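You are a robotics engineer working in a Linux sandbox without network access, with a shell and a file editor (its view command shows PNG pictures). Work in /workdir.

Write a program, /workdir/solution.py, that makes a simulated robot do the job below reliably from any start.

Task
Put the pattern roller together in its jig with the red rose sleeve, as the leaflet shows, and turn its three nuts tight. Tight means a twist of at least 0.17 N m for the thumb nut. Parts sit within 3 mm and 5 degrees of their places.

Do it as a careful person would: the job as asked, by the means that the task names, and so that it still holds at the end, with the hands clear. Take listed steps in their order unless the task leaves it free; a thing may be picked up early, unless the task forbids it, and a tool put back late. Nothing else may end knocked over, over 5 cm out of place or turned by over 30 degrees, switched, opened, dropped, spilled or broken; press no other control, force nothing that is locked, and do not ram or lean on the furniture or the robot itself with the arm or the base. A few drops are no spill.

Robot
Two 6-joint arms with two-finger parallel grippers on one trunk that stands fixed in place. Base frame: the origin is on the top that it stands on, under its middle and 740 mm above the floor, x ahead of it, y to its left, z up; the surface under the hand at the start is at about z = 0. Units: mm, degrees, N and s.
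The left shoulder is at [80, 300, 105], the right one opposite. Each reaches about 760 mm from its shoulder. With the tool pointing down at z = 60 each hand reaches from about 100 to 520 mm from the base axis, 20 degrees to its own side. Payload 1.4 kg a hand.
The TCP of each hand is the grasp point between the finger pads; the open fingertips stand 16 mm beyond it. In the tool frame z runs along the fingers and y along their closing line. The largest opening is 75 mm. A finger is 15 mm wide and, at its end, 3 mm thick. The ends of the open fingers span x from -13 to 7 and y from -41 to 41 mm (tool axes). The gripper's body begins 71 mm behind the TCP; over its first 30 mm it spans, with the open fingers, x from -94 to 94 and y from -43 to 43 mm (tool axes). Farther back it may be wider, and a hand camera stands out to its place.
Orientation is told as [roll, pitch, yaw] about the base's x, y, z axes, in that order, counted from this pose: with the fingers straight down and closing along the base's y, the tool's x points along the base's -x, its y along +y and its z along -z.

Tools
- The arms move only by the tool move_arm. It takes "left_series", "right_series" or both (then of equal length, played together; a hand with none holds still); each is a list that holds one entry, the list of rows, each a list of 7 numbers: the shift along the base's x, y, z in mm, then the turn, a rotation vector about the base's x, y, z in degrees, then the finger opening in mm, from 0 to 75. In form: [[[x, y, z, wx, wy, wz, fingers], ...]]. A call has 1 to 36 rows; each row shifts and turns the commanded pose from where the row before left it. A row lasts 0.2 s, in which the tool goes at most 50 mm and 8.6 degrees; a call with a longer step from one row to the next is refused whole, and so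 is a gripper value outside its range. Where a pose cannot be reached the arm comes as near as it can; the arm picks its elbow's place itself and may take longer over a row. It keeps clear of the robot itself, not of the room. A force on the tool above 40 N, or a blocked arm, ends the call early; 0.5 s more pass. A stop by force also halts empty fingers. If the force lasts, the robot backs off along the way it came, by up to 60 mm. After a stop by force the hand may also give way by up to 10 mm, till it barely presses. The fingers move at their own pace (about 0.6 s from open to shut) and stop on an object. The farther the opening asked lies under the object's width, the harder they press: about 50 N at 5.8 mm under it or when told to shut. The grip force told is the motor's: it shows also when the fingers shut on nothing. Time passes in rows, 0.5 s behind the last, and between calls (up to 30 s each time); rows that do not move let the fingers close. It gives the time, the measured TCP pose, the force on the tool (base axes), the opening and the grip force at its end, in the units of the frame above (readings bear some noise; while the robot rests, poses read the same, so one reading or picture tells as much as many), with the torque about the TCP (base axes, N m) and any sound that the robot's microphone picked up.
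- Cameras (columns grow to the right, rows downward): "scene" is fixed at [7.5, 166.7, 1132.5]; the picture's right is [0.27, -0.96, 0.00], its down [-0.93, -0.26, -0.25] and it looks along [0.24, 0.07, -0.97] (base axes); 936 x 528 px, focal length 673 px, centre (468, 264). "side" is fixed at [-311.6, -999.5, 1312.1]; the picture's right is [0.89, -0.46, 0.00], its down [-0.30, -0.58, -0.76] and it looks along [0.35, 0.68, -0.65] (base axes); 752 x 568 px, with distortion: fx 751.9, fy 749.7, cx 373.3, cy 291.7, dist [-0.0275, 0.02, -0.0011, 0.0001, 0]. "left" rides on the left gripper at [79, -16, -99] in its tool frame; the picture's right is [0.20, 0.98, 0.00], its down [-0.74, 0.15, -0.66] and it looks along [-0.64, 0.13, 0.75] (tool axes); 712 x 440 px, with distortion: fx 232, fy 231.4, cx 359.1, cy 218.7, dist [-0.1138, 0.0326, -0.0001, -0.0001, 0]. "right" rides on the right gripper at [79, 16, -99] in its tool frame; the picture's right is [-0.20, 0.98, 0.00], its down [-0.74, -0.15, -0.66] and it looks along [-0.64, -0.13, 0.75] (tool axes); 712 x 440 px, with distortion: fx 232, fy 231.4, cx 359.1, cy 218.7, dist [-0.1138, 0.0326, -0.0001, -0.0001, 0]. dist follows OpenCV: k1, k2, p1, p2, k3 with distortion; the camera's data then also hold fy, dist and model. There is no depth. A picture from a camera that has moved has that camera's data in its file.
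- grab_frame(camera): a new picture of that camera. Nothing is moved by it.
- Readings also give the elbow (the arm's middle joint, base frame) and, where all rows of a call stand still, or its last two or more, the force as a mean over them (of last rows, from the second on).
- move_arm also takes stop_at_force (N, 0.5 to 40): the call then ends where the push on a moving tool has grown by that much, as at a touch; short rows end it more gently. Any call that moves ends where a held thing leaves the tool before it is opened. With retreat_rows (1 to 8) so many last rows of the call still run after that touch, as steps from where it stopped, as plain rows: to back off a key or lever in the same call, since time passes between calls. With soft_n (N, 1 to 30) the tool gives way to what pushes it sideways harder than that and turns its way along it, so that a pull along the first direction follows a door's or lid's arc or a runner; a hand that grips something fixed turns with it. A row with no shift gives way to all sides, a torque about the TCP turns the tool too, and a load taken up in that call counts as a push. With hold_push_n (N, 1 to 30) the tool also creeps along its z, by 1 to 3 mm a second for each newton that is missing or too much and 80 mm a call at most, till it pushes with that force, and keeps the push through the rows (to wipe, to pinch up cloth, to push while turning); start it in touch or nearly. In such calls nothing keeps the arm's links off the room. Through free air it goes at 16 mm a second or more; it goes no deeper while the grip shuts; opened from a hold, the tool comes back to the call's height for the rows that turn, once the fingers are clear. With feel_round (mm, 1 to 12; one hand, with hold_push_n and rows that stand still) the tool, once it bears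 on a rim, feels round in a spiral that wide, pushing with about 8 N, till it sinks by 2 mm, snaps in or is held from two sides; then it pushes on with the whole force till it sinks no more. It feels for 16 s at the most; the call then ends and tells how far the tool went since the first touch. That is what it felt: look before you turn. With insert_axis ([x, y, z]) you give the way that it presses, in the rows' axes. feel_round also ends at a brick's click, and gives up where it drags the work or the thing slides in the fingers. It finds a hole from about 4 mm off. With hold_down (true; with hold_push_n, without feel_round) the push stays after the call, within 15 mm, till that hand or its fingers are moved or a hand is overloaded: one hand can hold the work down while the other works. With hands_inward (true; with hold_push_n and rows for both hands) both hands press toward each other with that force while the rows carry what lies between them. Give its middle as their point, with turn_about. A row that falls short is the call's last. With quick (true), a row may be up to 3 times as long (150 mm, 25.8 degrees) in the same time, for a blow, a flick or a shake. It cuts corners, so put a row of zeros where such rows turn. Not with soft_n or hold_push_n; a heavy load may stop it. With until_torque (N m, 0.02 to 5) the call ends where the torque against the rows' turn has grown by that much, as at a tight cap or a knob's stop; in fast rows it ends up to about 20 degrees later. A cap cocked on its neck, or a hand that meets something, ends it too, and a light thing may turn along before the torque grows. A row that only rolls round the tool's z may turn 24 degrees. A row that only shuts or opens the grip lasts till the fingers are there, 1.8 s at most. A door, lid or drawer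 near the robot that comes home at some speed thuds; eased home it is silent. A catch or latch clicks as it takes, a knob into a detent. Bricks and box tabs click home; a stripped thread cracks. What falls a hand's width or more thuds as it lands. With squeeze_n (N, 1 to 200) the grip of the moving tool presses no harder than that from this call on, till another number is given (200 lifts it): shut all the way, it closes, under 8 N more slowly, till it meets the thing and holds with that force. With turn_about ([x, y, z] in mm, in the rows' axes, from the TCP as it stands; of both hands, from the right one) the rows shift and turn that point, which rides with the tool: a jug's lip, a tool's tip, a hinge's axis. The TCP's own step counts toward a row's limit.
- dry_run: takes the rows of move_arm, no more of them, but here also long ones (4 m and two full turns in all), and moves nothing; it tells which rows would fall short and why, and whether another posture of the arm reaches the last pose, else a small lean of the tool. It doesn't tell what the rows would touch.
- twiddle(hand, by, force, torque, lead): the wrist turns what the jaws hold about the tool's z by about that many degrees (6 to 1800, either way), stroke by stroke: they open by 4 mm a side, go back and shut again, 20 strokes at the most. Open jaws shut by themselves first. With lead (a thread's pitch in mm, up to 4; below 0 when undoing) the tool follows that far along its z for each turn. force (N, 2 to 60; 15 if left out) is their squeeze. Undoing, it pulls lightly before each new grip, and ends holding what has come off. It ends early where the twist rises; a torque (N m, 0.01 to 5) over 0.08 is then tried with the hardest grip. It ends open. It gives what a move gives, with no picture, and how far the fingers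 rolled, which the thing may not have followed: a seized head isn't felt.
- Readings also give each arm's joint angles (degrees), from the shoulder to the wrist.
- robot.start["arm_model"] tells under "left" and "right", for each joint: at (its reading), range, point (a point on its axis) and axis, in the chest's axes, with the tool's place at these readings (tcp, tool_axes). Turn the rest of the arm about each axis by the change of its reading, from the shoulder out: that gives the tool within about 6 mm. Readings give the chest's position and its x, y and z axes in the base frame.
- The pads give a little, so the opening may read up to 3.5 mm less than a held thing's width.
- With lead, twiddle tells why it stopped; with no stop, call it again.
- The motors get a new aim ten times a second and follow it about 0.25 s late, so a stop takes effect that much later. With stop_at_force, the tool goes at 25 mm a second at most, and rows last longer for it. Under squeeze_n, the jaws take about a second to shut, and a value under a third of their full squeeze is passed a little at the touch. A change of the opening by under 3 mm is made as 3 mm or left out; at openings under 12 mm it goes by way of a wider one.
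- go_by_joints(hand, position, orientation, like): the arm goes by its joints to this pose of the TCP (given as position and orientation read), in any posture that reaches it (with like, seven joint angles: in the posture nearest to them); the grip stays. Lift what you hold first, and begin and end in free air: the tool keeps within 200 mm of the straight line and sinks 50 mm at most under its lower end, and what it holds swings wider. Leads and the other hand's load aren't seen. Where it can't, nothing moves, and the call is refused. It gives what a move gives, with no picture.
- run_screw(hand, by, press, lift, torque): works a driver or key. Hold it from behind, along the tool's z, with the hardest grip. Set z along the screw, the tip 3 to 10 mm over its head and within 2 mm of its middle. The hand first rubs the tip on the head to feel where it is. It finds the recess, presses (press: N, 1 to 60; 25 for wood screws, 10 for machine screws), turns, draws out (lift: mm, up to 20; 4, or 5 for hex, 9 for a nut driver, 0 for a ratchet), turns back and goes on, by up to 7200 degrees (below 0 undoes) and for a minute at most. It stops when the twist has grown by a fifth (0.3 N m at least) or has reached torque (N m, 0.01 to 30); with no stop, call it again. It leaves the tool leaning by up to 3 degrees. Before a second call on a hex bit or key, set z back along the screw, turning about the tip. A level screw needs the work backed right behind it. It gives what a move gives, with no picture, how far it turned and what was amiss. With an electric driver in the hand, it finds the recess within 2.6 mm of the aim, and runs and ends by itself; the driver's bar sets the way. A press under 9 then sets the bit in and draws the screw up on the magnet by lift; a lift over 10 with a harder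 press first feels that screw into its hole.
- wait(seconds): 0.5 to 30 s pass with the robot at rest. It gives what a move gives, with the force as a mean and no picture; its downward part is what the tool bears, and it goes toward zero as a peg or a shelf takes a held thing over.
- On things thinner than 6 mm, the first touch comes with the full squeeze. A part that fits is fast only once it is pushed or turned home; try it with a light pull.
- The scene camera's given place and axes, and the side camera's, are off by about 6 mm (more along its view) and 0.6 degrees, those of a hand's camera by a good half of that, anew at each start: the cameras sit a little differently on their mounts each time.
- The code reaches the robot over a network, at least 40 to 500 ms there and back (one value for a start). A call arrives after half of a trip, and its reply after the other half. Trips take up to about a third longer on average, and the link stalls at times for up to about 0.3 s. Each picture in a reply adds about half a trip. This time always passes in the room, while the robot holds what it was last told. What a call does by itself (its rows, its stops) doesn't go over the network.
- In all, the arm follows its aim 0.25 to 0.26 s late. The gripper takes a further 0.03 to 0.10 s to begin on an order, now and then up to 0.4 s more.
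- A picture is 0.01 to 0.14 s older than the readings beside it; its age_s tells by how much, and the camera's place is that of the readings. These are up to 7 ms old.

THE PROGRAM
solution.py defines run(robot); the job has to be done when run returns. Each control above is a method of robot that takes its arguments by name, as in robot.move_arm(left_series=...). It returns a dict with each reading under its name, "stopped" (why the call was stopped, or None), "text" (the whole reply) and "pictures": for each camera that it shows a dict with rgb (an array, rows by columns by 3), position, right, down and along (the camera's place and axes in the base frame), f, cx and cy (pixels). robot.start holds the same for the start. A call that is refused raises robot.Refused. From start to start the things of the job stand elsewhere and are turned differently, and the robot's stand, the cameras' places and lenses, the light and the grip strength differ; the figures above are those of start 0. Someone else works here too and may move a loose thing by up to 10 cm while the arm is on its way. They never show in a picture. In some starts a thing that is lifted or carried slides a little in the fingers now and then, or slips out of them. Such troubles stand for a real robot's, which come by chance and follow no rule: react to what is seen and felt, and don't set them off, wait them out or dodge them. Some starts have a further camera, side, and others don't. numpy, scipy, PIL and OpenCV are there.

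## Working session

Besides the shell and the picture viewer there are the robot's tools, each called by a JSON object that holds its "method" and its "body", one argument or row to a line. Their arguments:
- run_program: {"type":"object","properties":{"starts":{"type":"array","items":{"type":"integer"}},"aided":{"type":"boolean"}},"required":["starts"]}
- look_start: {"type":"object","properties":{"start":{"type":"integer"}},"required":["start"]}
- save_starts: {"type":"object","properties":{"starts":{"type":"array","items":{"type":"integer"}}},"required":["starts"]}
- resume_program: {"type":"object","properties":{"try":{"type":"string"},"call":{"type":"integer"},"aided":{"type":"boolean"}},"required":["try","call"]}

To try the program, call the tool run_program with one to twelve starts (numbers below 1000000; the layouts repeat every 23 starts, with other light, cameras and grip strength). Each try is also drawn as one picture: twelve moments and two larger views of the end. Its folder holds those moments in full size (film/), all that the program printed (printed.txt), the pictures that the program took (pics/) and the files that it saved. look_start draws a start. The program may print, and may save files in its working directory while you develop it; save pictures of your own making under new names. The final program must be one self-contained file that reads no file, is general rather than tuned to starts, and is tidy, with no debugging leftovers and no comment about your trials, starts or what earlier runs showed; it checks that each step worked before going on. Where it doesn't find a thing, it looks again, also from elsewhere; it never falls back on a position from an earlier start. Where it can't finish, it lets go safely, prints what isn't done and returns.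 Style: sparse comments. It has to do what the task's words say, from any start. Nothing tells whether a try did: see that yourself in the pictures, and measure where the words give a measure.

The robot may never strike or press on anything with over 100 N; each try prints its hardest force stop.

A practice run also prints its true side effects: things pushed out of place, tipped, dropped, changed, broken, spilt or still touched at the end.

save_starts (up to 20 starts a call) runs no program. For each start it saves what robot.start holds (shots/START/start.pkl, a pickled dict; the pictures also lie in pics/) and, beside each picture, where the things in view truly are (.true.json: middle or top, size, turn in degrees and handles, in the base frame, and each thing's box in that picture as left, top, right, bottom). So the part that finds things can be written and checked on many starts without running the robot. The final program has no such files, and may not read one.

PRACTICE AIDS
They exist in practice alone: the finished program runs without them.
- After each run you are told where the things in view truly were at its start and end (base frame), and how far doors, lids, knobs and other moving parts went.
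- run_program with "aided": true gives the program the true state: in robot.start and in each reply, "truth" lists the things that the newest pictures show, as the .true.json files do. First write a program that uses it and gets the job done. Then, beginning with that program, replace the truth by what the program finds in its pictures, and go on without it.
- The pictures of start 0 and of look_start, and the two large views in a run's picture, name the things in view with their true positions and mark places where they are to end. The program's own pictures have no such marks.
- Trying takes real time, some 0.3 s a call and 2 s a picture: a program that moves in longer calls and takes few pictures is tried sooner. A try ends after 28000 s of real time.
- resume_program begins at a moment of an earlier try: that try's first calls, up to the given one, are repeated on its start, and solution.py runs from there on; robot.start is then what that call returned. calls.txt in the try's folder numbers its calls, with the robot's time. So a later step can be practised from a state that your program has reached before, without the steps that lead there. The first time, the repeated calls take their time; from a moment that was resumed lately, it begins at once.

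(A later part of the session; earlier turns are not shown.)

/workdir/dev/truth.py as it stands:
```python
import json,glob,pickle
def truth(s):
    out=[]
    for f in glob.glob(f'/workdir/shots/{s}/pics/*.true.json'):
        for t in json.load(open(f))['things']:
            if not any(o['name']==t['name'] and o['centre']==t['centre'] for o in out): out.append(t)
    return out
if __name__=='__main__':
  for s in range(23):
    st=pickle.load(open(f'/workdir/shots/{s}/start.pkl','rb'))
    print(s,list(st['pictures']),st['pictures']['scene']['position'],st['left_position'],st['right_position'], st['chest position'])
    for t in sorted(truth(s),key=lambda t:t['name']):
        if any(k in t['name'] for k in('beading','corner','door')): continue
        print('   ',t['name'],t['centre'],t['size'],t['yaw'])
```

```bash
cd /workdir; cat src/h_job.py src/f_scout.py
```

```text
# ---------------------------------------------------------------- the assembly

# In the leaflet's order: each part, its seat, and the heights at which its bore has taken rod or core.
STEPS = ([(CORE, shift(0, RODS[0], BED), (123, 110)), (SLEEVE, shift(0, RODS[0], BED + FLANGE), (121, 108)),
          (FOAM, shift(0, RODS[1], BED), (123, 110)), (HANDLE, shift(0, RODS[2], BED), (123, 110)),
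          (PLATE, shift(z=SHOULDERS), (131,))]
         + [(NUT, shift(0, y, NUT_PERCH), ()) for y in RODS])


class Job(Handler):

    def __init__(self, robot):
        super().__init__(robot)
        self.heading = 0.
        self.undone = [f"{kind.name} on the frame" for kind, _, _ in STEPS] + ["thumb nut tight"] * len(RODS)

    def sight(self, view, seat):
        """Where the view shows a seat to be; the frame has play, and the arm's model its errors."""
        spot = np.r_[seat[:2, 3], TIPS]
        if any(thing.mounted and thing.kind is PLATE for thing in self.things):
            outline, spread = top_outline, [2, 2, 1.5, .5, .5, 1]
            hidden = view.cover([thing.points for thing in self.things if thing.middle[2] > PLATE_TOP])
        else:
            outline, spread = jig_outline, [1.5, 1.5, .8, .25, .25, .5]
            hidden = view.cover([thing.points for thing in self.things])
        found = fit([view], outline, lambda x: shift(*spot) @ nudge(x) @ shift(*-spot), spread,
                    (7, 5, 3, 2, 2), [hidden])
        say('  frame', found.count, round(found.share, 2), step(shift(*spot), found.pose @ shift(*spot)))  #D
        if found.share < .5:
            return seat
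        return shift(*apply(found.pose, spot) - spot) @ seat @ spin(bearing(found.pose[:, 0]))

    def aim(self, seat, height):
        """The tool's pose that holds the part upright over its seat, with its foot at this height."""
        foot = shift(seat[0, 3], seat[1, 3], height)
        turn = bearing(seat[:, 0]) if self.held.kind is PLATE else self.heading - bearing(inverse(self.hold)[:, 1])
        return foot @ spin(turn) @ inverse(self.hold)

    def line_up(self, seat):
        """Brings the part just over the rod's tip; tells where the seat is seen."""
        kind = self.held.kind
        path = self.best(self.space(kind.width + 7), ways_to_seat(kind, inverse(self.hold), seat, 5), 6, 1)[1]
        if path is None:
            raise Trouble(f"the {kind.name} can't be seated as it is held")
        self.heading = bearing(path[0][:, 1])
        say(' present', self.model.joints(path[-1]), round(self.space(kind.width + 7).along(path), 1), '#', self.arm.robot.n)  #D
        over = self.aim(seat, TIPS + 20)
        self.go(self.model.within_reach(over, (over @ self.hold)[:3, 3]) @ over)
        for _ in range(4):
            seen = self.sight(self.weigh_up(), seat)
            self.way_out = self.aim(seen, TIPS + 4)
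            miss = step(self.arm.pose, self.way_out)
            self.arm.settle(self.way_out)
            if norm(miss[:3]) < 1.5 and norm(miss[3:]) < 1:
                break
        return seen

    def thread(self, seat, heights):
        """Lowers the part over its rod, feeling for the bore where it catches."""
        arm, held = self.arm, self.held
        for height in (*heights, seat[2, 3] - .5):
            for attempt in range(4):
                if attempt > 1:
                    arm.play([np.zeros(6)] * 3, hold_push_n=8, feel_round=1 + attempt, insert_axis=[0, 0, -1])
                    status('  feel', arm)  #D
                elif held.pose[2, 3] > height:
                    arm.probe(self.aim(seat, height), 3, 7)
                self.weigh_up()
                if held.pose[2, 3] < height + 3.5:
                    break
            else:
                raise Trouble(f"the {held.kind.name} doesn't go down")
            if held.pose[2, 3] < SHOULDERS - 4:
                seat = shift(*held.pose[:2, 3], seat[2, 3])

    def perch(self, seat):
        """Lowers the nut onto its stud, trying round about till it drops over the tip."""
        offsets = [(0, 0)] + [(r * cos(a), r * sin(a)) for r in (1.4, 2.6) for a in range(0, 360, 60)]
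        for x, y in offsets:
            self.arm.settle(self.aim(shift(x, y) @ seat, TIPS + 2.5))
            self.arm.probe(self.aim(shift(x, y) @ seat, seat[2, 3] - 2), 2, 5)
            say('  perch', (self.arm.pose @ self.hold)[:3, 3])  #D
            if (self.arm.pose @ self.hold)[2, 3] < seat[2, 3] + 3.5:
                self.weigh_up()
                if self.held.pose[2, 3] < seat[2, 3] + 3.5:
                    return
        raise Trouble("the thumb nut doesn't find its stud")

    def free_nuts(self, part):
        """Moves those nuts aside that the finished roller would hem in."""
        seat = STEPS[-1][1]
        for nut in [thing for thing in self.things if thing.kind is NUT]:
            things = self.things
            self.things = [nut] + [Thing(kind, T) for kind, T, _ in STEPS if kind is not NUT]
            later = self.plan(nut, seat)[0]
            self.things = things
            now, choice = self.plan(nut, seat) if later > 18 else (later, None)
            if now < later - 6:
                self.take(nut, *choice)
                self.park(choice[0].park or 0)

    def mount(self, part, heights):
        """The part tells which kind is to go where."""
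        if part in self.things:
            return
        if not self.held:
            self.fetch(part.kind, part.pose)
        seen, held = self.line_up(part.pose), self.held
        if part.kind is NUT:
            self.perch(seen)
        else:
            self.thread(seen, heights)
        self.let_go()
        view, held.pose = self.arm.look(), part.pose
        found = refit(held, view, view.mask(held, self.things), 3)
        say(' placed', found.count, found.total, round(found.share, 2), step(part.pose, found.pose), self.true(held), '#', self.arm.robot.n, 't', self.arm.reply['time'])  #D
        if found.share < .45 or norm(step(part.pose, found.pose)[:3]) > 5:
            raise Trouble(f"the {part.kind.name} is not seen in its place")
        self.things[self.things.index(held)] = part

    def tighten(self, nut):
        arm, model = self.arm, self.model
        seat = shift(*nut.pose[:2, 3], PLATE_TOP)
        arm.fingers(44)
        over = tool_pose(apply(seat, [0, 0, 55]), bearing(seat[:3, 3] - model.shoulder), 0)
        self.go(model.within_reach(over, over[:3, 3]) @ over)
        winder = Winder(arm, self.space(44, nut), self.sight(arm.look(), seat))
        self.way_out = arm.pose
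        winder.run_down()
        self.back_out()
        view, nut.pose = arm.look(), seat
        outline, hidden, seen = outline_of(NUT), view.mask(nut, self.things), self.sight(view, seat)
        T = likeliest(view, outline, [raised(seen, z) for z in np.arange(0, 8, .5)], hidden)
        say(' tight', T[2, 3] - seen[2, 3], self.true(nut), '#', arm.robot.n, 't', arm.reply['time'])  #D
        if T[2, 3] > seen[2, 3] + 2.5:
            raise Trouble("the thumb nut binds above the plate")

    def retire(self):
        """Takes the empty hand up and away."""
        nearest = self.lookouts[norm((self.lookouts - self.arm.q) * SWAY).argmin()]
        self.arm.travel(self.space(), nearest)

    def recover(self, part, setbacks):
        """Gets clear of what went wrong, and finds out how things stand."""
        if self.held and self.gripping(self.held.kind):
            self.back_out()
            self.weigh_up()
            if setbacks % 2 and self.held.kind is part.kind and lean(self.held.pose) < 45:
                return
            self.park()
        else:
            self.arm.fingers(min(max(self.arm.width + 8, self.arm.opening), 75))
            self.held = None
            self.back_out()
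        self.retire()
        self.arm.fingers(75)
        self.survey(hoped=None if part in self.things else part)

    def persist(self, action, part, *details):
        self.tried = []
        for setbacks in range(7):
            try:
                if setbacks:
                    self.recover(part, setbacks)
                action(part, *details)
                return
            except Trouble as trouble:
                last = trouble
                say('TROUBLE', trouble, '#', self.arm.robot.n, 't', self.arm.reply['time'], self.true(part))  #D
        raise last

    def assemble(self):
        self.orient()
        self.survey(self.calibrate())
        for kind, seat, heights in STEPS:
            part = Thing(kind, seat, True)
            if kind is not NUT:
                self.persist(self.free_nuts, part)
            self.persist(self.mount, part, heights)
            self.undone.pop(0)
            self.mark()  #D
        for nut in [thing for thing in self.things if thing.kind is NUT]:
            self.persist(self.tighten, nut)
            self.undone.pop(0)
            self.mark()  #D

    def finish(self):
        """Puts down what the hand still holds, and takes the hand away."""
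        if self.held and self.gripping(self.held.kind):
            self.back_out()
            self.park()
        self.held = None
        self.arm.fingers(min(max(self.arm.width + 8, self.arm.opening), 75))
        self.back_out()
        if len(self.lookouts):
            self.retire()


def run(robot):
    job = Job(robot)
    for stage in (job.assemble, job.finish):
        try:
            stage()
        except Trouble as trouble:
            print(f"Stopped: {trouble}.")
    print("Not done: " + ", ".join(job.undone) + "." if job.undone else "The roller is together and its nuts are tight.")
# ---------------------------------------------------------------- looking round

class Scout:
    """Finds the jig, learns the arm's errors from it, and surveys the table."""

    def __init__(self, robot):
        self.model = ArmModel(np.eye(4))
        self.arm = Arm(robot, self.model)
        self.things, self.clutter = [], []
        self.lens, self.lookouts = None, []
        self.chance = np.random.default_rng(1)

    def orient(self):
        arm, model = self.arm, self.model
        x, y, z = arm.pose[:3, 3]
        arm.glide(tool_pose([x, y, max(z, 150)], bearing(-arm.pose[:, 0]), 6))
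        arm.glide(tool_pose([x, y, 235], bearing([x, y] - SHOULDER[:2]), 27))
        for heading, reach in ((5, 200), (-20, 200), (30, 200), (5, 260), (45, 230)):
            arm.swing([model.joints(tool_pose(SHOULDER + rot("z", heading) @ [reach, 0, 125], heading, 18))])
            self.lens = arm.look()
            place = find_jig(self.lens)
            if place is not None:
                model.given_frame = shift(*-place)
                model.set(model.x)
                return
        raise Trouble("can't find the jig")

    def find_lookouts(self):
        """Postures high over all the parts, from which the hand's camera looks at the table."""
        above = Space(self.model, [], 75, floor=TIPS)
        postures = self.chance.uniform([-95, -25, 60, 62, 60, -112], [80, 30, 115, 86, 120, 112], (5000, 6))
        self.lookouts = np.array([q for q in postures if above.clearance(q) > 25])

    def sees(self, q, points):
        self.lens.camera = self.model.tool(q) @ self.model.mount
        return self.lens.quality(points)

    def tour(self, postures, span=0):
        """Takes a picture from each posture; with a span, each one also teaches the arm's model."""
        views, postures = [], list(postures)
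        while postures:
            q = postures.pop(int(norm((np.array(postures) - self.arm.q) * SWAY).argmin()))
            self.arm.travel(Space(self.model, [], 75, floor=TIPS), q)
            views.append(self.arm.look())
            if span:
                found = locate_camera(views[-1], span if len(self.model.sightings) < 3 else 3)
                say('cal', found.count, round(found.share, 2), step(np.eye(4), self.arm.pose @ self.model.mount @ inverse(views[-1].camera)))  #D
                if found.share > .6 and found.count > 150:
                    self.model.learn(self.arm.q, views[-1].camera, found.information)
                else:
                    views.pop()
        return views

    def calibrate(self):
        self.find_lookouts()
        marks = np.array([*product((-50, 50), (-115, 115), [BED]), *product([0], RODS, [TIPS])])
        postures = np.array([q for q in self.lookouts if self.sees(q, marks).min() > .05])
        if len(postures) < 10:
            raise Trouble("can't get the jig into view")
        views, chosen = [], [norm((postures - self.arm.q) * SWAY).argmin()]
        for count in (9, 4, 4):
            for _ in range(count):
                chosen.append(norm((postures[:, None] - postures[chosen]) * SWAY).min(1).argmax())
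            views += self.tour(postures[chosen[-count - (not views):]], 8)
            if len(views) >= 8:
                say('views', len(self.lookouts), len(postures), self.model.x)  #D
                return views
        raise Trouble("can't make out the jig")

    def look_round(self, views):
        """Adds views till all of the work area is well seen from several sides."""
        points = grid(*WORK_AREA, 35).reshape(-1, 3)
        points = points[distances(packed(robot_solids(self.model.frame)), points) > 30]
        seen = np.zeros(len(points)) + sum(view.quality(points) for view in views)
        postures, chosen = self.chance.permutation(self.lookouts)[:700], []
        quality = np.array([self.sees(q, points) for q in postures])
        for _ in range(8):
            gains = (np.exp(-seen) - np.exp(-seen - quality)).mean(1)
            if gains.max() < .012 and len(chosen) >= 4:
                break
            chosen.append(postures[gains.argmax()])
            seen += quality[gains.argmax()]
            quality[norm((postures - chosen[-1]) * SWAY) < 30] = 0
        return [*views, *self.tour(chosen)]

    def survey(self, views=(), hoped=None):
        """Finds all loose parts anew. A part that is hoped to be on the frame is looked for there first."""
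        for _ in range(2):
            views = self.look_round(views)
            survey, kinds = Survey(views, [thing for thing in self.things if thing.mounted]), list(KIT)
            if hoped and survey.rated(hoped)[1] > .55:
                survey.things.append(hoped)
            for thing in survey.things:
                kinds.remove(thing.kind)
            if set(survey.find(kinds)) <= {SPARE}:
                break
        self.things = survey.things
        say('survey', len(views), *(f'{t.kind.name.split()[1][:2]}{t.middle.round()}/{lean(t.pose):.0f}' for t in self.things))  #D
        for thing in self.things:
            if thing.kind is PLATE and abs(thing.pose[2, 3] - REST_HEIGHT) < 6:
                self.clutter = [solid(thing.pose @ shift(y=y), (30, 6), -REST_HEIGHT, 0) for y in (45, -45)]
```

```bash
cd /workdir; cat src/d_see.py src/e_find.py
```

```text
# ---------------------------------------------------------------- pictures and outlines

GREEN, ANY, METAL = range(3)


def given_pose(picture):
    u, _, v = np.linalg.svd(np.c_[picture["right"], picture["down"], picture["along"]])
    return pose(u @ v, picture["position"])


class View:
    """A picture, its lens, the camera's pose, and a mask of what the hand hides."""

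    def __init__(self, picture, camera):
        self.image = picture["rgb"].astype(np.float32)
        self.size = np.array(self.image.shape[1::-1])
        self.focal = np.array([picture["f"], picture.get("fy", picture["f"])])
        self.centre = np.array([picture["cx"], picture["cy"]])
        self.distortion = np.array(picture.get("dist", np.zeros(5)), float)
        self.camera = camera
        self.hidden = np.zeros(self.image.shape[:2], np.uint8)

    def project(self, points):
        """Pixels of points; those outside the lens's field land far off the picture."""
        local = (points - self.camera[:3, 3]) @ self.camera[:3, :3]
        x, y = np.moveaxis(local[..., :2] / np.maximum(local[..., 2:], 1), -1, 0)
        k1, k2, p1, p2, k3 = self.distortion
        r = np.minimum(x * x + y * y, 5)
        radial = 1 + r * (k1 + r * (k2 + r * k3))
        return np.stack([x * radial + 2 * p1 * x * y + p2 * (r + 2 * x * x),
                         y * radial + p1 * (r + 2 * y * y) + 2 * p2 * x * y], -1) * self.focal + self.centre

    def shows(self, pixels, hidden=None):
        inside = ((pixels > 3) & (pixels < self.size - 4)).all(-1)
        column, row = np.moveaxis(np.clip(pixels + .5, 0, self.size - 1).astype(int), -1, 0)
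        return inside & ((self.hidden if hidden is None else hidden)[row, column] == 0)

    def quality(self, points):
        """From 0 to 1: how well the table at these points is seen, from near and from above."""
        sight = self.camera[:3, 3] - points
        distance = norm(sight)
        steep = np.clip((sight[..., 2] / distance - .4) / .4, 0, 1)
        return self.shows(self.project(points)) * steep * np.minimum(330 / distance, 1) ** 2

    def cover(self, clouds, margin=2):
        """The hand's mask with the hulls of these point clouds added."""
        mask = np.zeros_like(self.hidden)
        for points in clouds:
            ahead = points[(points - self.camera[:3, 3]) @ self.camera[:3, 2] > 5]
            if len(ahead):
                pixels = np.clip(self.project(ahead), -3000, 3000).astype(np.int32)
                cv2.fillConvexPoly(mask, cv2.convexHull(pixels), 1)
        return self.hidden | cv2.dilate(mask, np.ones((2 * margin + 1,) * 2, np.uint8))

    def mask(self, thing, things):
        """What hides a thing: the hand, and all that stands in front of it."""
        eye = self.camera[:3, 3]
        return self.cover([other.points for other in things if other is not thing
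                           and other.points[:, 2].max() > thing.middle[2]
                           and norm(other.middle - eye) < norm(thing.middle - eye)])

    def edges(self, outline, T, hidden=None):
        """The outline's samples in sight at pose T, their pixels, and outward normals there."""
        samples = outline(apply(inverse(T), self.camera[:3, 3]))
        points = apply(T, samples[:, :3])
        pixels = self.project(points)
        along, out = (self.project(points + .2 * samples[:, k:k + 3] @ T[:3, :3].T) - pixels for k in (3, 6))
        normals = unit(along) @ [[0, 1], [-1, 0]]
        normals *= np.where((normals * out).sum(1) < 0, -1, 1)[:, None]
        seen = self.shows(pixels, hidden)
        return samples[seen], pixels[seen], normals[seen]


def sample(image, pixels):
    flat = pixels.reshape(-1, pixels.shape[-2] if pixels.ndim > 2 else 1, 2).astype(np.float32)
    values = np.concatenate([cv2.remap(image, flat[k:k + 30000], None, cv2.INTER_LINEAR,
                                       borderMode=cv2.BORDER_REPLICATE) for k in range(0, len(flat), 30000)])
    return values.reshape(pixels.shape[:-1] + image.shape[2:])


def contrast(inner, outer, sort):
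    change = (inner - outer) / ((inner + outer).mean(-1, keepdims=True) / 2 + 20)
    return np.choose(sort.astype(int), [change[..., 1] - change[..., 0], .6 * norm(change), .8 * change[..., 2]])


def trace(image, pixels, normals, sorts, reach):
    """How far along each normal the nearest clear edge lies, and how clear it is."""
    steps = np.arange(-reach - 1.5, reach + 1.6, .5)
    across, aside = pixels[:, None] + normals[:, None] * steps[:, None], (normals @ [[0, 1], [-1, 0]])[:, None]
    colours = sum(sample(image, across + k * aside) for k in (-1, 0, 1)) / 3
    inner, outer, steps = colours[:, :-4], colours[:, 4:], steps[3:-3]
    strength = contrast(inner, outer, sorts[:, None])
    slope = strength * ((inner + outer).mean(-1) / 2 + 20)
    left, here, right = slope[:, :-2], slope[:, 1:-1], slope[:, 2:]
    strength = np.maximum(strength[:, 1:-1], 0) * (here >= left) * (here > right)
    best = np.arange(len(pixels)), (np.sqrt(strength) * np.exp(-.5 * (steps / reach) ** 2)).argmax(1)
    between = .5 * (left - right)[best] / np.minimum((left - 2 * here + right)[best], -1e-6)
    return steps[best[1]] + .5 * np.clip(between, -.5, .5), strength[best]


@dataclass
class Fit:
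    """Of the total of samples in sight, count lie on an edge."""
    pose: np.ndarray
    information: np.ndarray
    count: int = 0
    total: int = 0

    @property
    def share(self):
        return self.count / max(self.total, 1)


def fit(views, outline, place, spread, reaches=(8, 5, 3, 2, 2), masks=None):
    """Moves an outline, by the numbers that place turns into a pose, onto the pictures' edges."""
    x, prior = np.zeros(len(spread)), np.diag(np.array(spread, float) ** -2)
    for reach in reaches:
        found, strengths, trust = [], [], []
        for view, hidden in zip(views, masks or [None] * len(views)):
            samples, pixels, normals = view.edges(outline, place(x), hidden)
            if len(samples):
                offsets, strength = trace(view.image, pixels, normals, samples[:, 9], reach)
                found.append((view, samples[:, :3], normals, (pixels * normals).sum(1) + offsets))
                strengths = np.r_[strengths, strength]
                trust = np.r_[trust, np.clip(strength / .2, 0, 1) ** 2 * samples[:, 10]]
        if len(trust) < 8:
            return Fit(place(x), prior)

        def misses(x):
            T = place(x)
            return np.concatenate([(view.project(apply(T, points)) * normals).sum(1) - goal
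                                   for view, points, normals, goal in found])

        J = jacobian(misses, x)[1]
        for scale in reach / np.array([1, 2, 3.5, 3.5]):
            miss = misses(x)
            weight = trust / (1 + (miss / scale) ** 2) ** 2 / (reach / 2) ** 2
            information = J.T @ (J * weight[:, None]) + prior
            x = x - np.linalg.solve(information, J.T @ (weight * miss) + prior @ x)
    met = (np.abs(misses(x)) < 1) & (strengths > .06)
    return Fit(place(x), information, int(met.sum()), len(met))


def edge(points, along, out, sort=ANY, weight=1.):
    """Outline samples: place, direction, the way out of the thing, sort of contrast, weight."""
    ones = np.ones((len(points), 1))
    return np.hstack([points, ones * along, ones * out, ones * [sort, weight]])


def segment(a, b, out, gap=3., **look):
    a, b = np.array(a, float), np.array(b, float)
    return edge(np.linspace(a, b, 3 + int(norm(b - a) / gap))[1:-1], unit(b - a), out, **look)


def ring(centre, radius, angles, outward=1, **look):
    out = np.c_[cos(angles), sin(angles), 0 * angles]
    return edge(centre + radius * out, np.cross(UP, out), outward * out, **look)


def flanks(foot, rims, eye, **look):
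    """The two lines at which the eye grazes a cone between two rims."""
    (r0, z0), (r1, z1) = rims
    eye, slope = eye - foot, (r0 - r1) / (z1 - z0)
    graze = (r0 - slope * (eye[2] - z0)) / max(norm(eye[:2]), 1e-6)
    if abs(graze) > .9:
        return []
    angles = bearing(eye) + np.degrees(np.arccos(graze)) * np.array([1, -1])
    return [segment(foot + r0 * out + z0 * UP, foot + r1 * out + z1 * UP, out, **look)
            for out in np.c_[cos(angles), sin(angles), [0, 0]]]


def slab(x, y, low, high, eye, **look):
    """The silhouette of a flat box seen from above."""
    sides = []
    for s in (1, -1):
        z = low if s * eye[0] > x else high
        sides.append(segment([s * x, -y, z], [s * x, y, z], [s, 0, 0], 3, **look))
        z = low if s * eye[1] > y else high
        sides.append(segment([-x, s * y, z], [x, s * y, z], [0, s, 0], 1.5, **look))
    return sides


def jig_outline(eye):
    """The board, the frame's base and its rods."""
    parts = slab(18.16, 85, 15.6, BED, eye, sort=GREEN) + slab(49.73, 114.5, BOARD, BOARD, eye, weight=.4)
    for foot in np.outer(RODS, [0, 1, 0]):
        parts += flanks(foot, ((3, 124), (3, 137)), eye, gap=1.5) + flanks(foot, ((5, 50), (5, 117)), eye, weight=.6)
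        parts.append(ring(foot + 138.5 * UP, 3.06, bearing(foot - eye) + np.linspace(-52, 52, 5), sort=METAL))
    return np.vstack(parts)


def top_outline(eye):
    """The side plate on the frame, and where its green ends at the studs."""
    studs = []
    for foot in np.outer(RODS, [0, 1, 0]):
        studs += flanks(foot, ((3, PLATE_TOP + 3), (3, TIPS - .5)), eye, gap=1., sort=GREEN)
        studs.append(ring(foot + 138.5 * UP, 3.06, bearing(foot - eye) + np.linspace(-70, 70, 11), sort=GREEN))
    studs = np.vstack(studs)
    studs[:, 6:9] *= -1
    return np.vstack(slab(*PLATE_SIZE[:2], SHOULDERS, PLATE_TOP, eye, sort=GREEN, weight=.5) + [studs])


def turned_outline(kind, eye):
    """Flanks, rims and bore of a turned part, as far as the part itself doesn't hide them."""
    foot, rims = np.zeros(3), kind.profile
    around = np.linspace(0, 360, int(12 + kind.width), endpoint=False)
    parts = [line for pair in zip(rims, rims[1:]) if pair[1][1] > pair[0][1] + 2
             for line in flanks(foot, pair, eye, gap=min(4, kind.height / 8))]
    ledges = [max(a, b) for a, b in zip(rims, rims[1:]) if a[1] == b[1]]
    parts += [ring(z * UP, radius, around) for radius, z in (rims[0], rims[-1], *ledges)]
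    if not 0 < eye[2] < kind.height:
        parts.append(ring(kind.height * (eye[2] > 0) * UP, kind.bore, around[::2], -1))
    samples = np.vstack(parts)
    sight = samples[:, None, :3] + unit(eye - samples[:, None, :3]) * np.geomspace(2, 110, 12)[:, None]
    radii, heights = np.transpose(rims)
    within = np.interp(sight[..., 2], heights, radii, left=0, right=0) - norm(sight[..., :2]) > .35
    return samples[~within.any(1)]


def plate_outline(eye):
    x, y, z = PLATE_SIZE
    holes = [ring(np.array([0, rod, z]), HOLE, np.arange(0., 360, 30), -1, weight=.7) for rod in RODS]
    return np.vstack(slab(x, y, 0, z, eye, sort=GREEN) + holes)


def outline_of(kind):
    return plate_outline if kind is PLATE else lambda eye: turned_outline(kind, eye)


def likeliest(view, outline, poses, hidden=None):
    """Of some poses near the first, the one at which the outline lies on the clearest edges."""
    samples, _, normals = view.edges(outline, poses[0], hidden)
    if len(samples) < 8:
        return poses[0]
    poses, blurred = np.array(poses), cv2.GaussianBlur(view.image, (0, 0), 1.2)
    pixels = view.project(samples[:, :3] @ poses[:, :3, :3].transpose(0, 2, 1) + poses[:, None, :3, 3])
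    strength = contrast(sample(blurred, pixels - 2 * normals), sample(blurred, pixels + 2 * normals), samples[:, 9])
    return poses[((np.clip(strength, -.3, .35) * view.shows(pixels, hidden)) @ samples[:, 10]).argmax()]


def aim_at_jig(view, span):
    """Turns the view's camera, by up to span degrees, to where the jig's outline fits best."""
    samples, pixels, normals = view.edges(lambda eye: jig_outline(eye)[::3], np.eye(4))
    if len(samples) < 30:
        return
    blurred, eye = cv2.GaussianBlur(view.image, (0, 0), 1.5), view.camera[:3, 3]
    for reach, pitch in ((span, 1.), (1., .4)):
        angles = np.arange(-reach, reach + .01, pitch)
        rolls = np.linspace(-.6, .6, 3 + 2 * int(reach / 3)) * reach
        turns = Rotation.from_rotvec(np.array(list(product(angles, angles, rolls))) @ view.camera[:3, :3].T,
                                     degrees=True).as_matrix()
        pixels = view.project((samples[:, :3] - eye) @ turns + eye)
        strength = contrast(sample(blurred, pixels - 2.5 * normals), sample(blurred, pixels + 2.5 * normals),
                            samples[:, 9])
        score = (np.clip(strength, -.3, .4) * view.shows(pixels)) @ samples[:, 10]
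        view.camera = pose(turns[score.argmax()] @ view.camera[:3, :3], eye)


# ---------------------------------------------------------------- finding things

CELL = 2.
WORK_AREA = (-330, 180), (-400, 390)


def grid(xs, ys, cell=CELL):
    X, Y = np.meshgrid(np.arange(*xs, cell), np.arange(*ys, cell))
    return np.stack([X, Y, 0 * X], -1)


def peaks(score, count):
    tops = np.argwhere(score == cv2.dilate(score, np.ones((11, 11), np.uint8)))
    return [tuple(cell) for cell in tops[np.argsort(-score[tuple(tops.T)])[:count]]]


def outside(kind, angle):
    """A square of cells that tell how far they lie outside a part that is stretched out at this angle."""
    length = 2 * PLATE_SIZE[1] if kind is PLATE else kind.height
    half = (length / 2 + 18) // CELL * CELL
    along, across, _ = (grid((-half, half + 1), (-half, half + 1)) @ rot("z", angle)).transpose(2, 0, 1)
    radii, heights = np.transpose(kind.profile or [(kind.width / 2, 0)])
    return np.maximum(np.abs(along) - length / 2, np.abs(across) - np.interp(along + length / 2, heights, radii))


def rim_match(edges, beyond, blur):
    """How well edges, given as doubled angles, follow a shape's rim if it is laid on each cell."""
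    down, across = np.gradient(beyond)
    rim = np.exp(-.5 * (beyond / blur) ** 2)
    kernel = rim / rim.sum() * np.exp(2j * np.arctan2(down, across))
    return cv2.filter2D(edges.real, -1, kernel.real) + cv2.filter2D(edges.imag, -1, kernel.imag)


def locate_camera(view, span):
    """Puts the view's camera where the jig says it is."""
    aim_at_jig(view, span)
    for reaches in ((8, 5, 3, 2, 2), (4, 3, 2, 2)):
        found = fit([view], jig_outline, nudge, [8, 8, 8, 3, 3, 3], reaches)
        view.camera = inverse(found.pose) @ view.camera
    return found


def find_jig(view):
    """Where the jig stands in the frame that the view's camera is told in, if the view shows it."""
    points, given = grid((100, 560), (-50, 700)) + BED * UP, view.camera
    pixels = view.project(points)
    colours = sample(view.image, pixels)
    green = np.clip((colours[..., 1] - colours[..., 0]) / (colours.mean(-1) + 20), 0, .2) * view.shows(pixels)
    beyond = outside(PLATE, 90)
    inner, outer = beyond < 0, (beyond > 2) & (beyond < 14)
    share, place = .65, None
    for cell in peaks(cv2.filter2D(green, -1, inner / inner.sum() - outer / outer.sum()), 4):
        view.camera = shift(*BED * UP - points[cell]) @ given
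        found = locate_camera(view, 6)
        say(' jig', points[cell], found.count, round(found.share, 2), given[:3, 3] - view.camera[:3, 3])  #D
        if found.share > share and found.count > 200:
            share, place = found.share, (given[:3, 3] - view.camera[:3, 3]) * [1, 1, 0]
    return place


def hue(logs):
    return logs[..., [0, 2]] - logs[..., 1:2]


def refit(thing, view, hidden, reach=6.):
    """Fits a part that rests on something anew, near where it is thought to be."""
    outline, T = outline_of(thing.kind), thing.pose
    offsets = sorted(product(np.arange(-reach, reach + .1, 1.5), repeat=2), key=norm)
    T = likeliest(view, outline, [shift(x, y) @ T for x, y in offsets], hidden)
    middle = apply(T, [0, 0, thing.kind.height / 2])
    swivel = 4 if thing.kind is PLATE or thing.lying else .01
    return fit([view], outline, lambda x: shift(*x[:3]) @ about(middle, UP * x[3]) @ T,
               [3, 3, 1, swivel], (4, 3, 2, 2), [hidden])


class Survey:
    """Finds loose parts in views from many sides, by laying the pictures onto level planes."""

    def __init__(self, views, known):
        self.views, self.things = views, list(known)
        self.points, self.planes = grid(*WORK_AREA), {}

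    def plane(self, height):
        """Mean colour (as logarithms) and mean edge direction (as a doubled angle) at this height."""
        if height not in self.planes:
            points, colour, edges, total = self.points + height * UP, 0, 0, 1e-3
            for view in self.views:
                weight = cv2.erode(view.quality(points).astype(np.float32), None)
                logs = np.log(sample(view.image, view.project(points)) + 10)
                tensor = ((cv2.Sobel(logs, -1, 1, 0) + 1j * cv2.Sobel(logs, -1, 0, 1)) ** 2).sum(-1)
                edges += weight * tensor / (np.abs(tensor) + .5)
                colour += weight[..., None] * logs
                total += weight
            colour = colour / total[..., None]
            colour[total < .1] = np.median(colour[total > .1], 0)
            self.planes[height] = colour, edges / (total + .3)
        return self.planes[height]

    def standing(self, kind, floor=0.):
        """A standing part shows as two circles at the height of its top."""
        edges, radii = self.plane(floor + kind.height)[1], norm(grid((-30, 31), (-30, 31)))
        score = sum(rim_match(edges, radii - radius, 1.3) for radius in (kind.profile[-1][0], kind.bore)) / 2
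        return [(Thing(kind, shift(*self.points[cell] + floor * UP)), score[cell]) for cell in peaks(score, 8)]

    def stretched(self, kind, T, count):
        """A part that lies with its length along x at pose T shows by its outline and colour."""
        colour, edges = self.plane(round(T[2, 3] + 7 if kind is PLATE else kind.width / 2))
        angles = np.arange(0, 180 if kind.reversible or kind is PLATE else 360, 5)
        unlike = np.clip(norm((hue(colour) - kind.hue) * [1, .55]) - .1, 0, .3).astype(np.float32)
        scores = []
        for beyond in (outside(kind, angle) for angle in angles):
            inner = (beyond < -2) / (beyond < -2).sum()
            scores.append(rim_match(edges, beyond, 1.8) - 1.5 * cv2.filter2D(unlike, -1, inner))
        return [Thing(kind, pose(rot("z", angles[np.argmax([score[cell] for score in scores])]), self.points[cell]) @ T)
                for cell in peaks(np.max(scores, 0), count)]

    def plausible(self, thing):
        """Has it the right colour, and room to be there?"""
        taken = [other.points for other in self.things if other.points[:, 2].min() < thing.points[:, 2].max()]
        inner = thing.middle + .6 * (thing.points - thing.middle)
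        if any(norm(inner[:, None, :2] - points[:, :2]).min() < 6 for points in taken):
            return False
        if distances(packed(FURNITURE), thing.middle[None])[0] < 3:
            return False
        colours = [sample(view.image, pixels[view.shows(pixels)]) for view in self.nearest(thing, 6)
                   for pixels in [view.project(inner)] if view.shows(pixels).any()]
        if not colours:
            return False
        off = (np.median(hue(np.log(np.vstack(colours) + 10)), 0) - thing.kind.hue) * [1, .55]
        say('   hue', thing.kind.name, thing.middle, off.round(2).tolist())  #D
        return norm(off) < {CORE: .16, HANDLE: .19, NUT: .4}.get(thing.kind, .3)

    def nearest(self, thing, count):
        views = [view for view in self.views if view.quality(thing.middle) > .05]
        return sorted(views, key=lambda view: -view.quality(thing.middle))[:count]

    def rated(self, thing):
        """The part as fitted in the best views of it, and how much of its outline they show."""
        fits = [refit(thing, view, view.mask(thing, self.things), 3) for view in self.nearest(thing, 5)]
        fits = sorted(fits, key=lambda found: -found.share * min(found.count, 50))[:max(2, len(fits) - 2)]
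        say('   rated', thing.kind.name, thing.middle, round(lean(thing.pose)), np.array([f.share for f in fits]), [f.count for f in fits])  #D
        return Thing(thing.kind, fits[0].pose), np.mean([found.share for found in fits])

    def likeliest(self, things):
        rated = [self.rated(thing) for thing in things if self.plausible(thing)]
        thing, share = max(rated, key=lambda pair: pair[1], default=(None, 0))
        return thing if thing and share > (.7 if thing.kind is NUT else .55) else None

    def find_plate(self):
        plate = self.likeliest(thing for height in (REST_HEIGHT, 0)
                               for thing in self.stretched(PLATE, pose(rot("z", 90), height * UP), 3))
        if plate:
            holes = apply(plate.pose, [[0, RODS[1], PLATE.height], [0, -RODS[1], PLATE.height]])
            light = sum(np.log(sample(view.image, pixels)[:, 1] + 10) * view.shows(pixels).all()
                        for view in self.nearest(plate, 6) for pixels in [view.project(holes)])
            say('   holes', light)  #D
            plate.pose = plate.pose @ spin(180 * (light[0] > light[1]))
        return plate

    def find_standing(self, kind):
        if kind is PLATE:
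            return self.find_plate()
        things = (thing for thing, score in self.standing(kind) if score > .38 and self.plausible(thing))
        if kind is NUT:
            things = (self.likeliest([thing, Thing(NUT, thing.pose @ resting(NUT, 180))]) for thing in things)
        return next(filter(None, things), None)

    def find_fallen(self, kind):
        guesses = [] if kind is PLATE else self.stretched(kind, resting(kind, 90), 8)
        if kind is NUT:
            guesses += [Thing(NUT, thing.pose @ resting(NUT, tip)) for floor in (0, BOARD)
                        for thing, score in self.standing(NUT, floor) if score > .25 for tip in (0, 180)]
        return self.likeliest(guesses)

    def find(self, kinds):
        """Adds one thing for each of the kinds; gives back the kinds that it didn't find."""
        for search in (self.find_standing, self.find_fallen):
            missing = []
            for kind in kinds:
                thing = search(kind)
                self.things += [thing] if thing else []
                missing += [] if thing else [kind]
            kinds = missing
        return kinds
```

```bash
cd /workdir; cat dev/proxy.py dev/w0.py dev/mk.sh dev/o.sh dev/L.py; ls runs; ls runs/019_start25 runs/019_start45
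```

```text
import pickle, time, os
np.set_printoptions(precision=1, suppress=True, linewidth=200)
LOG = []
T0 = time.time()
def say(*a):
    with open('out.txt', 'a') as f: print(*a, file=f)
class Proxy:
    def __init__(s, robot):
        s.r = robot; s.start = robot.start; s.Refused = robot.Refused; s.n = 0; s.truth = robot.start.get('truth'); s.tag = ''
        LOG.append(dict(robot.start, call='start', n=0))
    def __getattr__(s, name):
        def call(**kw):
            o = getattr(s.r, name)(**kw); s.n += 1
            LOG.append(dict(o, call=name, kw=kw, n=s.n, tag=s.tag, real=time.time() - T0))
            if 'truth' in o: s.truth = o['truth']
            return o
        return call
def save(**state):
    pickle.dump(LOG, open('log.pkl', 'wb')); pickle.dump(state, open('state.pkl', 'wb'))
def extra(o): return [l for l in o['text'].split('\n') if not l.startswith(('left joints', 'left_', 'right_', 'chest', 'time'))]
def status(tag, arm):
    o = arm.reply
    say(tag, '#', arm.robot.n, 't', o['time'], 'real', round(time.time() - T0), 'p', arm.pose[:3, 3], 'F', o['left_wrist_force'], 'M', o['left_moment'], 'w', o['left_grip_width'], o['left_finger_force'], (o['stopped'] or '')[:75])

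import signal, threading, faulthandler
class Overtime(BaseException): pass
def watchdog(seconds):
    def ring(*a): raise Overtime()
    try:
        signal.signal(signal.SIGALRM, ring); signal.alarm(seconds)
    except Exception as e: say('no alarm', e)
    t = threading.Timer(seconds + 40, lambda: os._exit(3)); t.daemon = True; t.start()
KINDS = {k.name: k for k in (CORE, SLEEVE, SPARE, FOAM, HANDLE, NUT, PLATE)}
_look = Arm.look
def look(a):
    v = _look(a); LOG[-1].update(camera=v.camera, tool=a.pose, width=a.width, tag='look', q=a.q)
    if JOB and JOB[0].held: LOG[-1].update(held=JOB[0].held.kind.name, hold=JOB[0].hold)
    if JOB: LOG[-1].update(things=[(t.kind.name, t.pose.copy(), t.mounted) for t in JOB[0].things])
    return v
Arm.look = look
JOB = []; JIG = [np.zeros(3)]
def true(s, thing=None):
    name = thing.kind.name if thing else NUT.name; at = thing.middle if thing else s.centre
    r = [(np.array(t['centre']) - JIG[0], t['yaw'], t['tilt']) for t in s.arm.robot.truth or [] if t['name'] == name]
    return 'T{} {:.0f} {:.0f}'.format(*min(r, key=lambda t: norm(t[0] - at))) if r else ''
Handler.true = Winder.true = true
def mark(s):
    n = s.arm.robot.n
    pickle.dump(dict(frame=s.model.given_frame, x=s.model.x, things=[(t.kind.name, t.pose, t.mounted) for t in s.things], clutter=s.clutter, opening=s.arm.opening,
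                     offset=s.arm.camera_offset, undone=s.undone, jig=JIG[0], lookouts=s.lookouts, lens=s.lens.__dict__), open(f'mark{n}.pkl', 'wb'))
    say('MARK', n, len(s.undone), 't', s.arm.reply['time'], 'real', round(time.time() - T0), 'cpu', round(time.process_time()))
Job.mark = mark
_init = Job.__init__
def init(s, robot): _init(s, robot); JOB.append(s)
Job.__init__ = init
_run = run
def run(robot):
    watchdog(LIMIT); robot = Proxy(robot)
    for t in robot.start.get('truth') or []:
        if t['name'] == 'roller frame': JIG[0] = np.array(t['centre'][:2] + [0.])
    try: _run(robot)
    except BaseException:
        import traceback; say(traceback.format_exc()[-900:])
    say('END', JOB[0].undone, JOB[0].arm.reply['time'], round(time.time() - T0))
    pickle.dump([o if o.get('tag') == 'look' else {k: v for k, v in o.items() if k != 'pictures'} for o in LOG], open('log.pkl', 'wb')); pickle.dump({}, open('state.pkl', 'wb'))
LIMIT = 1500
cd /workdir; cat src/*.py dev/proxy.py "$@" > solution.py; python3 -c "import ast;ast.parse(open('/workdir/solution.py').read())"
grep -v '^cal\|^views\|^   hue\|^   rated\|^   holes\|^ jig' /workdir/runs/$1/out.txt | sed 's/array//g; s/  */ /g; s/\[ /[/g; s/ \]/]/g; s/\. / /g; s/\.\]/]/g; s/ real [0-9]* p/ p/; s/ M \[[^]]*\]//; s/ (left hand)//; s/stopped in //; s/the force on the tool changed.*/force/; s/the torque grew.*/torque/' | cut -c1-${2:-150}
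import sys, pickle, glob, types
sys.path.insert(0,'/workdir/dev')
for _f in sorted(glob.glob('/workdir/src/[a-f]_*.py')): exec(compile(open(_f).read(), _f, 'exec'))
from mont import mont
np.set_printoptions(precision=2, suppress=True, linewidth=200)
KINDS = {k.name: k for k in (CORE, SLEEVE, SPARE, FOAM, HANDLE, NUT, PLATE)}
def load(run):
    d=glob.glob(f'/workdir/runs/{run}*')[0]
    return pickle.load(open(d+'/log.pkl','rb')), pickle.load(open(d+'/state.pkl','rb'))
def view(o):
    v=View(o['pictures']['left'], o['camera']); T=o['tool']; v.tool=T
    body = np.array(list(product((-94, 8), (-60, 60), (-62, -95))))
    v.hidden=v.cover([apply(T,p) for p in [body]+[finger(round(o['width']),s) for s in (1,-1)]],5); return v
def crop(v, centre, half, size=400, pts=(), gain=1.1):
    c=np.round(v.project(np.array(centre,float))).astype(int); k=size/(2*half)
    im=cv2.copyMakeBorder(np.clip(v.image[...,::-1]*gain,0,255).astype('uint8'),600,600,600,600,0)
    c=np.clip(c,-300,1000)
    im=cv2.resize(im[c[1]+600-half:c[1]+600+half,c[0]+600-half:c[0]+600+half],(size,size),interpolation=cv2.INTER_CUBIC)
    for u in pts: cv2.circle(im,tuple((((u-c+half+.5)*k-.5)*4).astype(int)),4,(255,0,255),-1,cv2.LINE_AA,2)
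    return im
from truth import truth
def survey(d):
    S=pickle.load(open(d+'/views.pkl','rb')); V=[]
    for im,cam,hid in S['views']:
        v=View(dict(S['pic'],rgb=im),cam); v.hidden=hid; V.append(v)
    T=truth(int(d.split('start')[1])%23); jig=np.array([t for t in T if t['name']=='roller frame'][0]['centre'][:2]+[0])
    things=[(KINDS[t['name']],np.array(t['centre'])-jig,t['yaw'],t['tilt']) for t in T if t['name'] in KINDS and t['name']!='ribbed sleeve']+[(SPARE,np.array([70,270,48.]),0,0)]
    return V,things,S
003_start2
004_start0
005_start0
005_start13
005_start7
006_start14
007_start12
008_start14
008_start21
009_start4
010_start3
011_start4
012_start18
012_start4
012_start9
013_start4
013_start9
014_start4
015_start4
016_start4
017_start0
017_start1
017_start10
017_start13
017_start16
017_start17
017_start2
017_start20
017_start22
017_start5
017_start6
017_start7
018_start0
019_start25
019_start27
019_start28
019_start38
019_start45
runs/019_start25:
calls.txt
film
film.png
log.pkl
mark1224.pkl
mark1824.pkl
mark2466.pkl
mark3060.pkl
mark3380.pkl
mark3691.pkl
mark632.pkl
out.txt
pics
printed.txt
solution.py
state.pkl

runs/019_start45:
calls.txt
film
film.png
log.pkl
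mark136.pkl
mark238.pkl
mark343.pkl
mark442.pkl
mark547.pkl
mark642.pkl
mark775.pkl
out.txt
pics
printed.txt
solution.py
state.pkl
```

```bash
cd /workdir; sh dev/o.sh 019_start45 170 | tail -45; echo ------; sh dev/o.sh 019_start25 170 | grep -v '^ *stroke\|^ hold\|^ frame\|next' | tail -40
```

```text
 perch [1.9 65.7 132.5]
 hold 38 [100 94] [-0.2 0.1 0.2 -0.1 -0.7 -0] mid [2.1 65.7 139.4] 0.8 w 22.5 T[0 66 140] -89 0
 placed 81 86 0.94 [1.3 -1 0 0 0 -0] T[0 66 140] -89 0 # 642 t 462.3
MARK 642 5 t 462.3 real 491 cpu 43
take thumb nut [-70.1 49.6 -0.1] grip [3.7 0 19.8] 22 0 40 [-61 -14.7 149.4 35.6 69.8 113.2] # 703 t 462.3
 check 58 84 0.69 [-2.1 -1.9 -0.3 0 -0 0] T[-71 49 7] 92 0
 hold 21 [53 53] [0.4 -0.3 0.5 0.1 0.5 0] mid [-71.8 48.1 6.1] 0.5 w 22.5 T[-71 49 7] 92 0
 hold 25 [46 59] [-2.5 1.2 -2 -0.1 -11.8 0] mid [-74.8 47.8 42.2] 11.4 w 22.5 T[-72 49 42] 92 0
 park [-220 150 0] 0 [-93.5 36.7 94.4 78.5 75.5 20.4]
 hold 29 [67 60] [0.7 0.5 0.3 -0 -0.2 0] mid [-219.9 149.3 31.1] 0.3 w 22.5 T[-218 150 29] 37 11
 stop # 727 t 512.4 p [-220.8 155.6 21.4] F [-0.2, -1.0, -0.1] w 22.5 50.9 row 9: force
 stop # 728 t 513.6 p [-220.7 154.5 21.7] F [0.0, -0.1, -0.1] w 22.5 50.8 row 2: force
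take thumb nut [-219.3 148.7 0] grip [0 0 19] 0 None 40 [-80.6 10 118.2 51.3 90 2] # 732 t 516.4
 check 73 85 0.86 [2.4 -1.1 0.1 0 -0 -0] T[-217 148 7] 37 0
 hold 35 [89 60] [0.1 1.1 -0.3 -0.1 -1.1 0] mid [-218.1 147.8 7.5] 1.1 w 22.3 T[-218 148 7] 38 0
 hold 37 [97 84] [-0.7 -0 0.7 -0.1 -0.5 0] mid [-217.9 147.1 42.4] 1.3 w 22.3 T[-218 147 42] 38 0
 present [-25.9 15.1 79.1 86.9 89 11.7] 8.3 # 750
 hold 36 [92 92] [-0.3 0.2 0.3 -0.1 -0.2 -0] mid [-0.1 15.8 166.2] 4.0 w 22.3 T[-1 15 167] -7 3
 frame 139 0.82 [0.5 -1.1 1.6 -0.2 -0 0.1]
 hold 36 [94 94] [0 0 -0.1 -0.1 -0.3 -0] mid [-0.5 14.4 150.5] 0.4 w 22.3 T[-1 13 151] -7 2
 frame 124 0.84 [-0.1 -0.5 1.6 -0.1 0.1 0.3]
 stop # 770 t 556.9 p [1.5 15 155.8] F [-1.3, -0.7, -1.6] w 22.3 50.6 row 5: force
 stop # 771 t 558.8 p [0.5 15.6 151.6] F [-1.2, -1.0, -1.8] w 22.3 51.0 row 3: force
 perch [-0.2 16.5 132.4]
 hold 36 [94 89] [0.1 -0.2 -0.2 -0.1 -0.6 -0] mid [-0.1 16.1 139.7] 1.0 w 22.3 T[-1 15 140] -7 0
 placed 76 83 0.92 [-0.4 0.7 0.2 0 0 -0] T[-1 15 140] -7 0 # 775 t 561.9
MARK 775 4 t 561.9 real 586 cpu 47
TROUBLE no way to grip the thumb nut # 776 t 561.9 T[-1 15 140] -7 0
survey 8 sl[0 67 68]/0 ro[0 16 67]/0 co[0 67 67]/0 ha[0 -67 68]/0 pl[0 0 123]/0 nu[0 16 140]/0 nu[0 67 140]/0 sl[70 270 48]/0 nu[-64 -82 7]/0
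take thumb nut [-63.9 -82.4 -0.3] grip [-9.2 0 18.7] 35 0 32 [0.5 -39.8 158.8 26.9 98.5 10.4] # 797 t 595.5
TROUBLE the arm stopped short # 803 t 607.9 T[-1 15 140] -7 0
survey 8 sl[0 67 68]/0 ro[0 16 67]/0 co[0 67 67]/0 ha[0 -67 68]/0 pl[0 0 123]/0 nu[0 16 140]/0 nu[0 67 140]/0 sl[70 270 48]/0 nu[-64 -82 7]/0
TROUBLE no way to grip the thumb nut # 823 t 639.9 T[-1 15 140] -7 0
survey 8 sl[0 67 68]/0 ro[0 16 67]/0 co[0 67 67]/0 ha[0 -67 68]/0 pl[0 0 123]/0 nu[0 16 140]/0 nu[0 67 140]/0 sl[70 268 48]/0 nu[-64 -82 7]/0
take thumb nut [-63.6 -82 -0.2] grip [-9.2 0 18.7] 35 0 32 [0.4 -39.7 158.8 26.8 98.4 10.2] # 845 t 675.0
TROUBLE the arm stopped short # 851 t 687.6 T[-1 15 140] -7 0
survey 8 sl[0 67 68]/0 ro[0 16 67]/0 co[0 67 67]/0 ha[0 -67 68]/0 pl[0 0 123]/0 nu[0 16 140]/0 nu[0 67 140]/0 sl[70 270 48]/0 nu[-64 -82 7]/0
take thumb nut [-64 -82.3 -0.2] grip [-9.2 0 18.7] 35 0 32 [0.5 -39.8 158.8 27 98.5 10.3] # 874 t 720.6
TROUBLE the arm stopped short # 880 t 734.7 T[-1 15 140] -7 0
survey 8 sl[0 67 68]/0 ro[0 16 67]/0 co[0 67 67]/0 ha[0 -67 68]/0 pl[0 0 123]/0 nu[0 16 140]/0 nu[0 67 140]/0 sl[70 270 48]/0 nu[-64 -82 7]/0
TROUBLE no way to grip the thumb nut # 901 t 770.2 T[-1 15 140] -7 0
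survey 8 sl[0 67 68]/0 ro[0 16 67]/0 co[0 67 67]/0 ha[0 -67 68]/0 pl[0 0 123]/0 nu[0 16 140]/0 nu[0 67 140]/0 sl[70 270 48]/0 nu[-64 -83 7]/0
take thumb nut [-63.8 -82.6 -0.2] grip [-9.2 0 18.7] 35 0 32 [0.6 -39.7 158.8 26.9 98.6 10.5] # 922 t 804.2
TROUBLE the arm stopped short # 928 t 817.5 T[-1 15 140] -7 0
END ['thumb nut on the frame', 'thumb nut tight', 'thumb nut tight', 'thumb nut tight'] 821.0 797
------
 present [-29.9 11.9 82.9 87 89.6 50] 7.8 # 3670
 stop # 3686 t 823.9 p [-0.4 14.5 152.1] F [-0.8, -0.8, -2.3] w 22.4 52.9 row 6: force
 perch [-0.8 15.6 133.3]
 placed 79 82 0.96 [0.1 -0.6 0.6 0 0 -0] T[0 16 140] 34 0 # 3691 t 827.9
MARK 3691 4 t 827.9 real 1142 cpu 49
take thumb nut [-214.9 -31.6 -0] grip [9.5 0 18.5] 37 0 32 [-50.7 16.6 130.8 71 90.8 -0.1] # 3967 t 827.9
TROUBLE the arm stopped short # 3973 t 872.2 T[0 16 140] 34 0
survey 8 sl[0 67 68]/0 ro[0 16 67]/0 co[0 67 67]/0 pl[0 0 123]/0 nu[0 67 140]/0 nu[0 16 140]/0 ha[0 -67 68]/0 sl[70 268 48]/0 nu[-215 -32 7]/0
TROUBLE no way to grip the thumb nut # 4182 t 903.6 T[0 16 140] 34 0
survey 8 sl[0 67 68]/0 ro[0 16 67]/0 co[0 67 67]/0 pl[0 0 123]/0 nu[0 67 140]/0 nu[0 16 140]/0 ha[0 -67 68]/0 sl[70 268 48]/0 nu[-215 -31 7]/0
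take thumb nut [-215 -31.2 0.1] grip [9.5 0 18.5] 37 0 32 [-44.5 16.4 131 70.9 93.1 -3.2] # 4535 t 957.2
TROUBLE the arm stopped short # 4541 t 1013.3 T[0 16 140] 34 0
survey 8 sl[0 67 68]/0 ro[0 16 67]/0 co[0 67 67]/0 pl[0 0 123]/0 nu[0 67 140]/0 nu[0 16 140]/0 ha[0 -67 68]/0 sl[70 268 48]/0 nu[-216 -30 7]/0
take thumb nut [-216.5 -30.2 0] grip [9.5 0 18.5] 37 0 32 [-45 16.4 131.1 70.9 93.4 -3.6] # 4883 t 1048.3
TROUBLE the arm stopped short # 4889 t 1099.8 T[0 16 140] 34 0
survey 8 sl[0 67 68]/0 ro[0 16 67]/0 co[0 67 67]/0 pl[0 0 123]/0 nu[0 67 140]/0 nu[0 16 140]/0 ha[0 -67 68]/0 sl[70 268 48]/0 nu[-215 -32 7]/0
^^^^^^^^^^^^^^^^^^^^^^^
 File "solution.py", line 1201, in best
 if room > needed and self.arm.reaches(path[0]):
 ~~~~~~~~~~~~~~~~^^^^^^^^^
 File "solution.py", line 957, in reaches
 return f" {len(rows)} (" not in self.robot.dry_run(left_series=[rows])["text"]
 ~~~~~~~~~~~~~~~~~~^^^^^^^^^^^^^^^^^^^^
 File "solution.py", line 1630, in call
 o = getattr(s.r, name)(**kw); s.n += 1
 ~~~~~~~~~~~~^^
 nap()
 ~~~^^
 ~~~~~~~~~~~~~^^^^^^^^^^^^^^^^^^^^
 File "solution.py", line 1645, in ring
 def ring(*a): raise Overtime()
 ^^^^^^^^^^^^^^^^
<run_path>.Overtime

END ['thumb nut on the frame', 'thumb nut tight', 'thumb nut tight', 'thumb nut tight'] 1131.5 1500
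```

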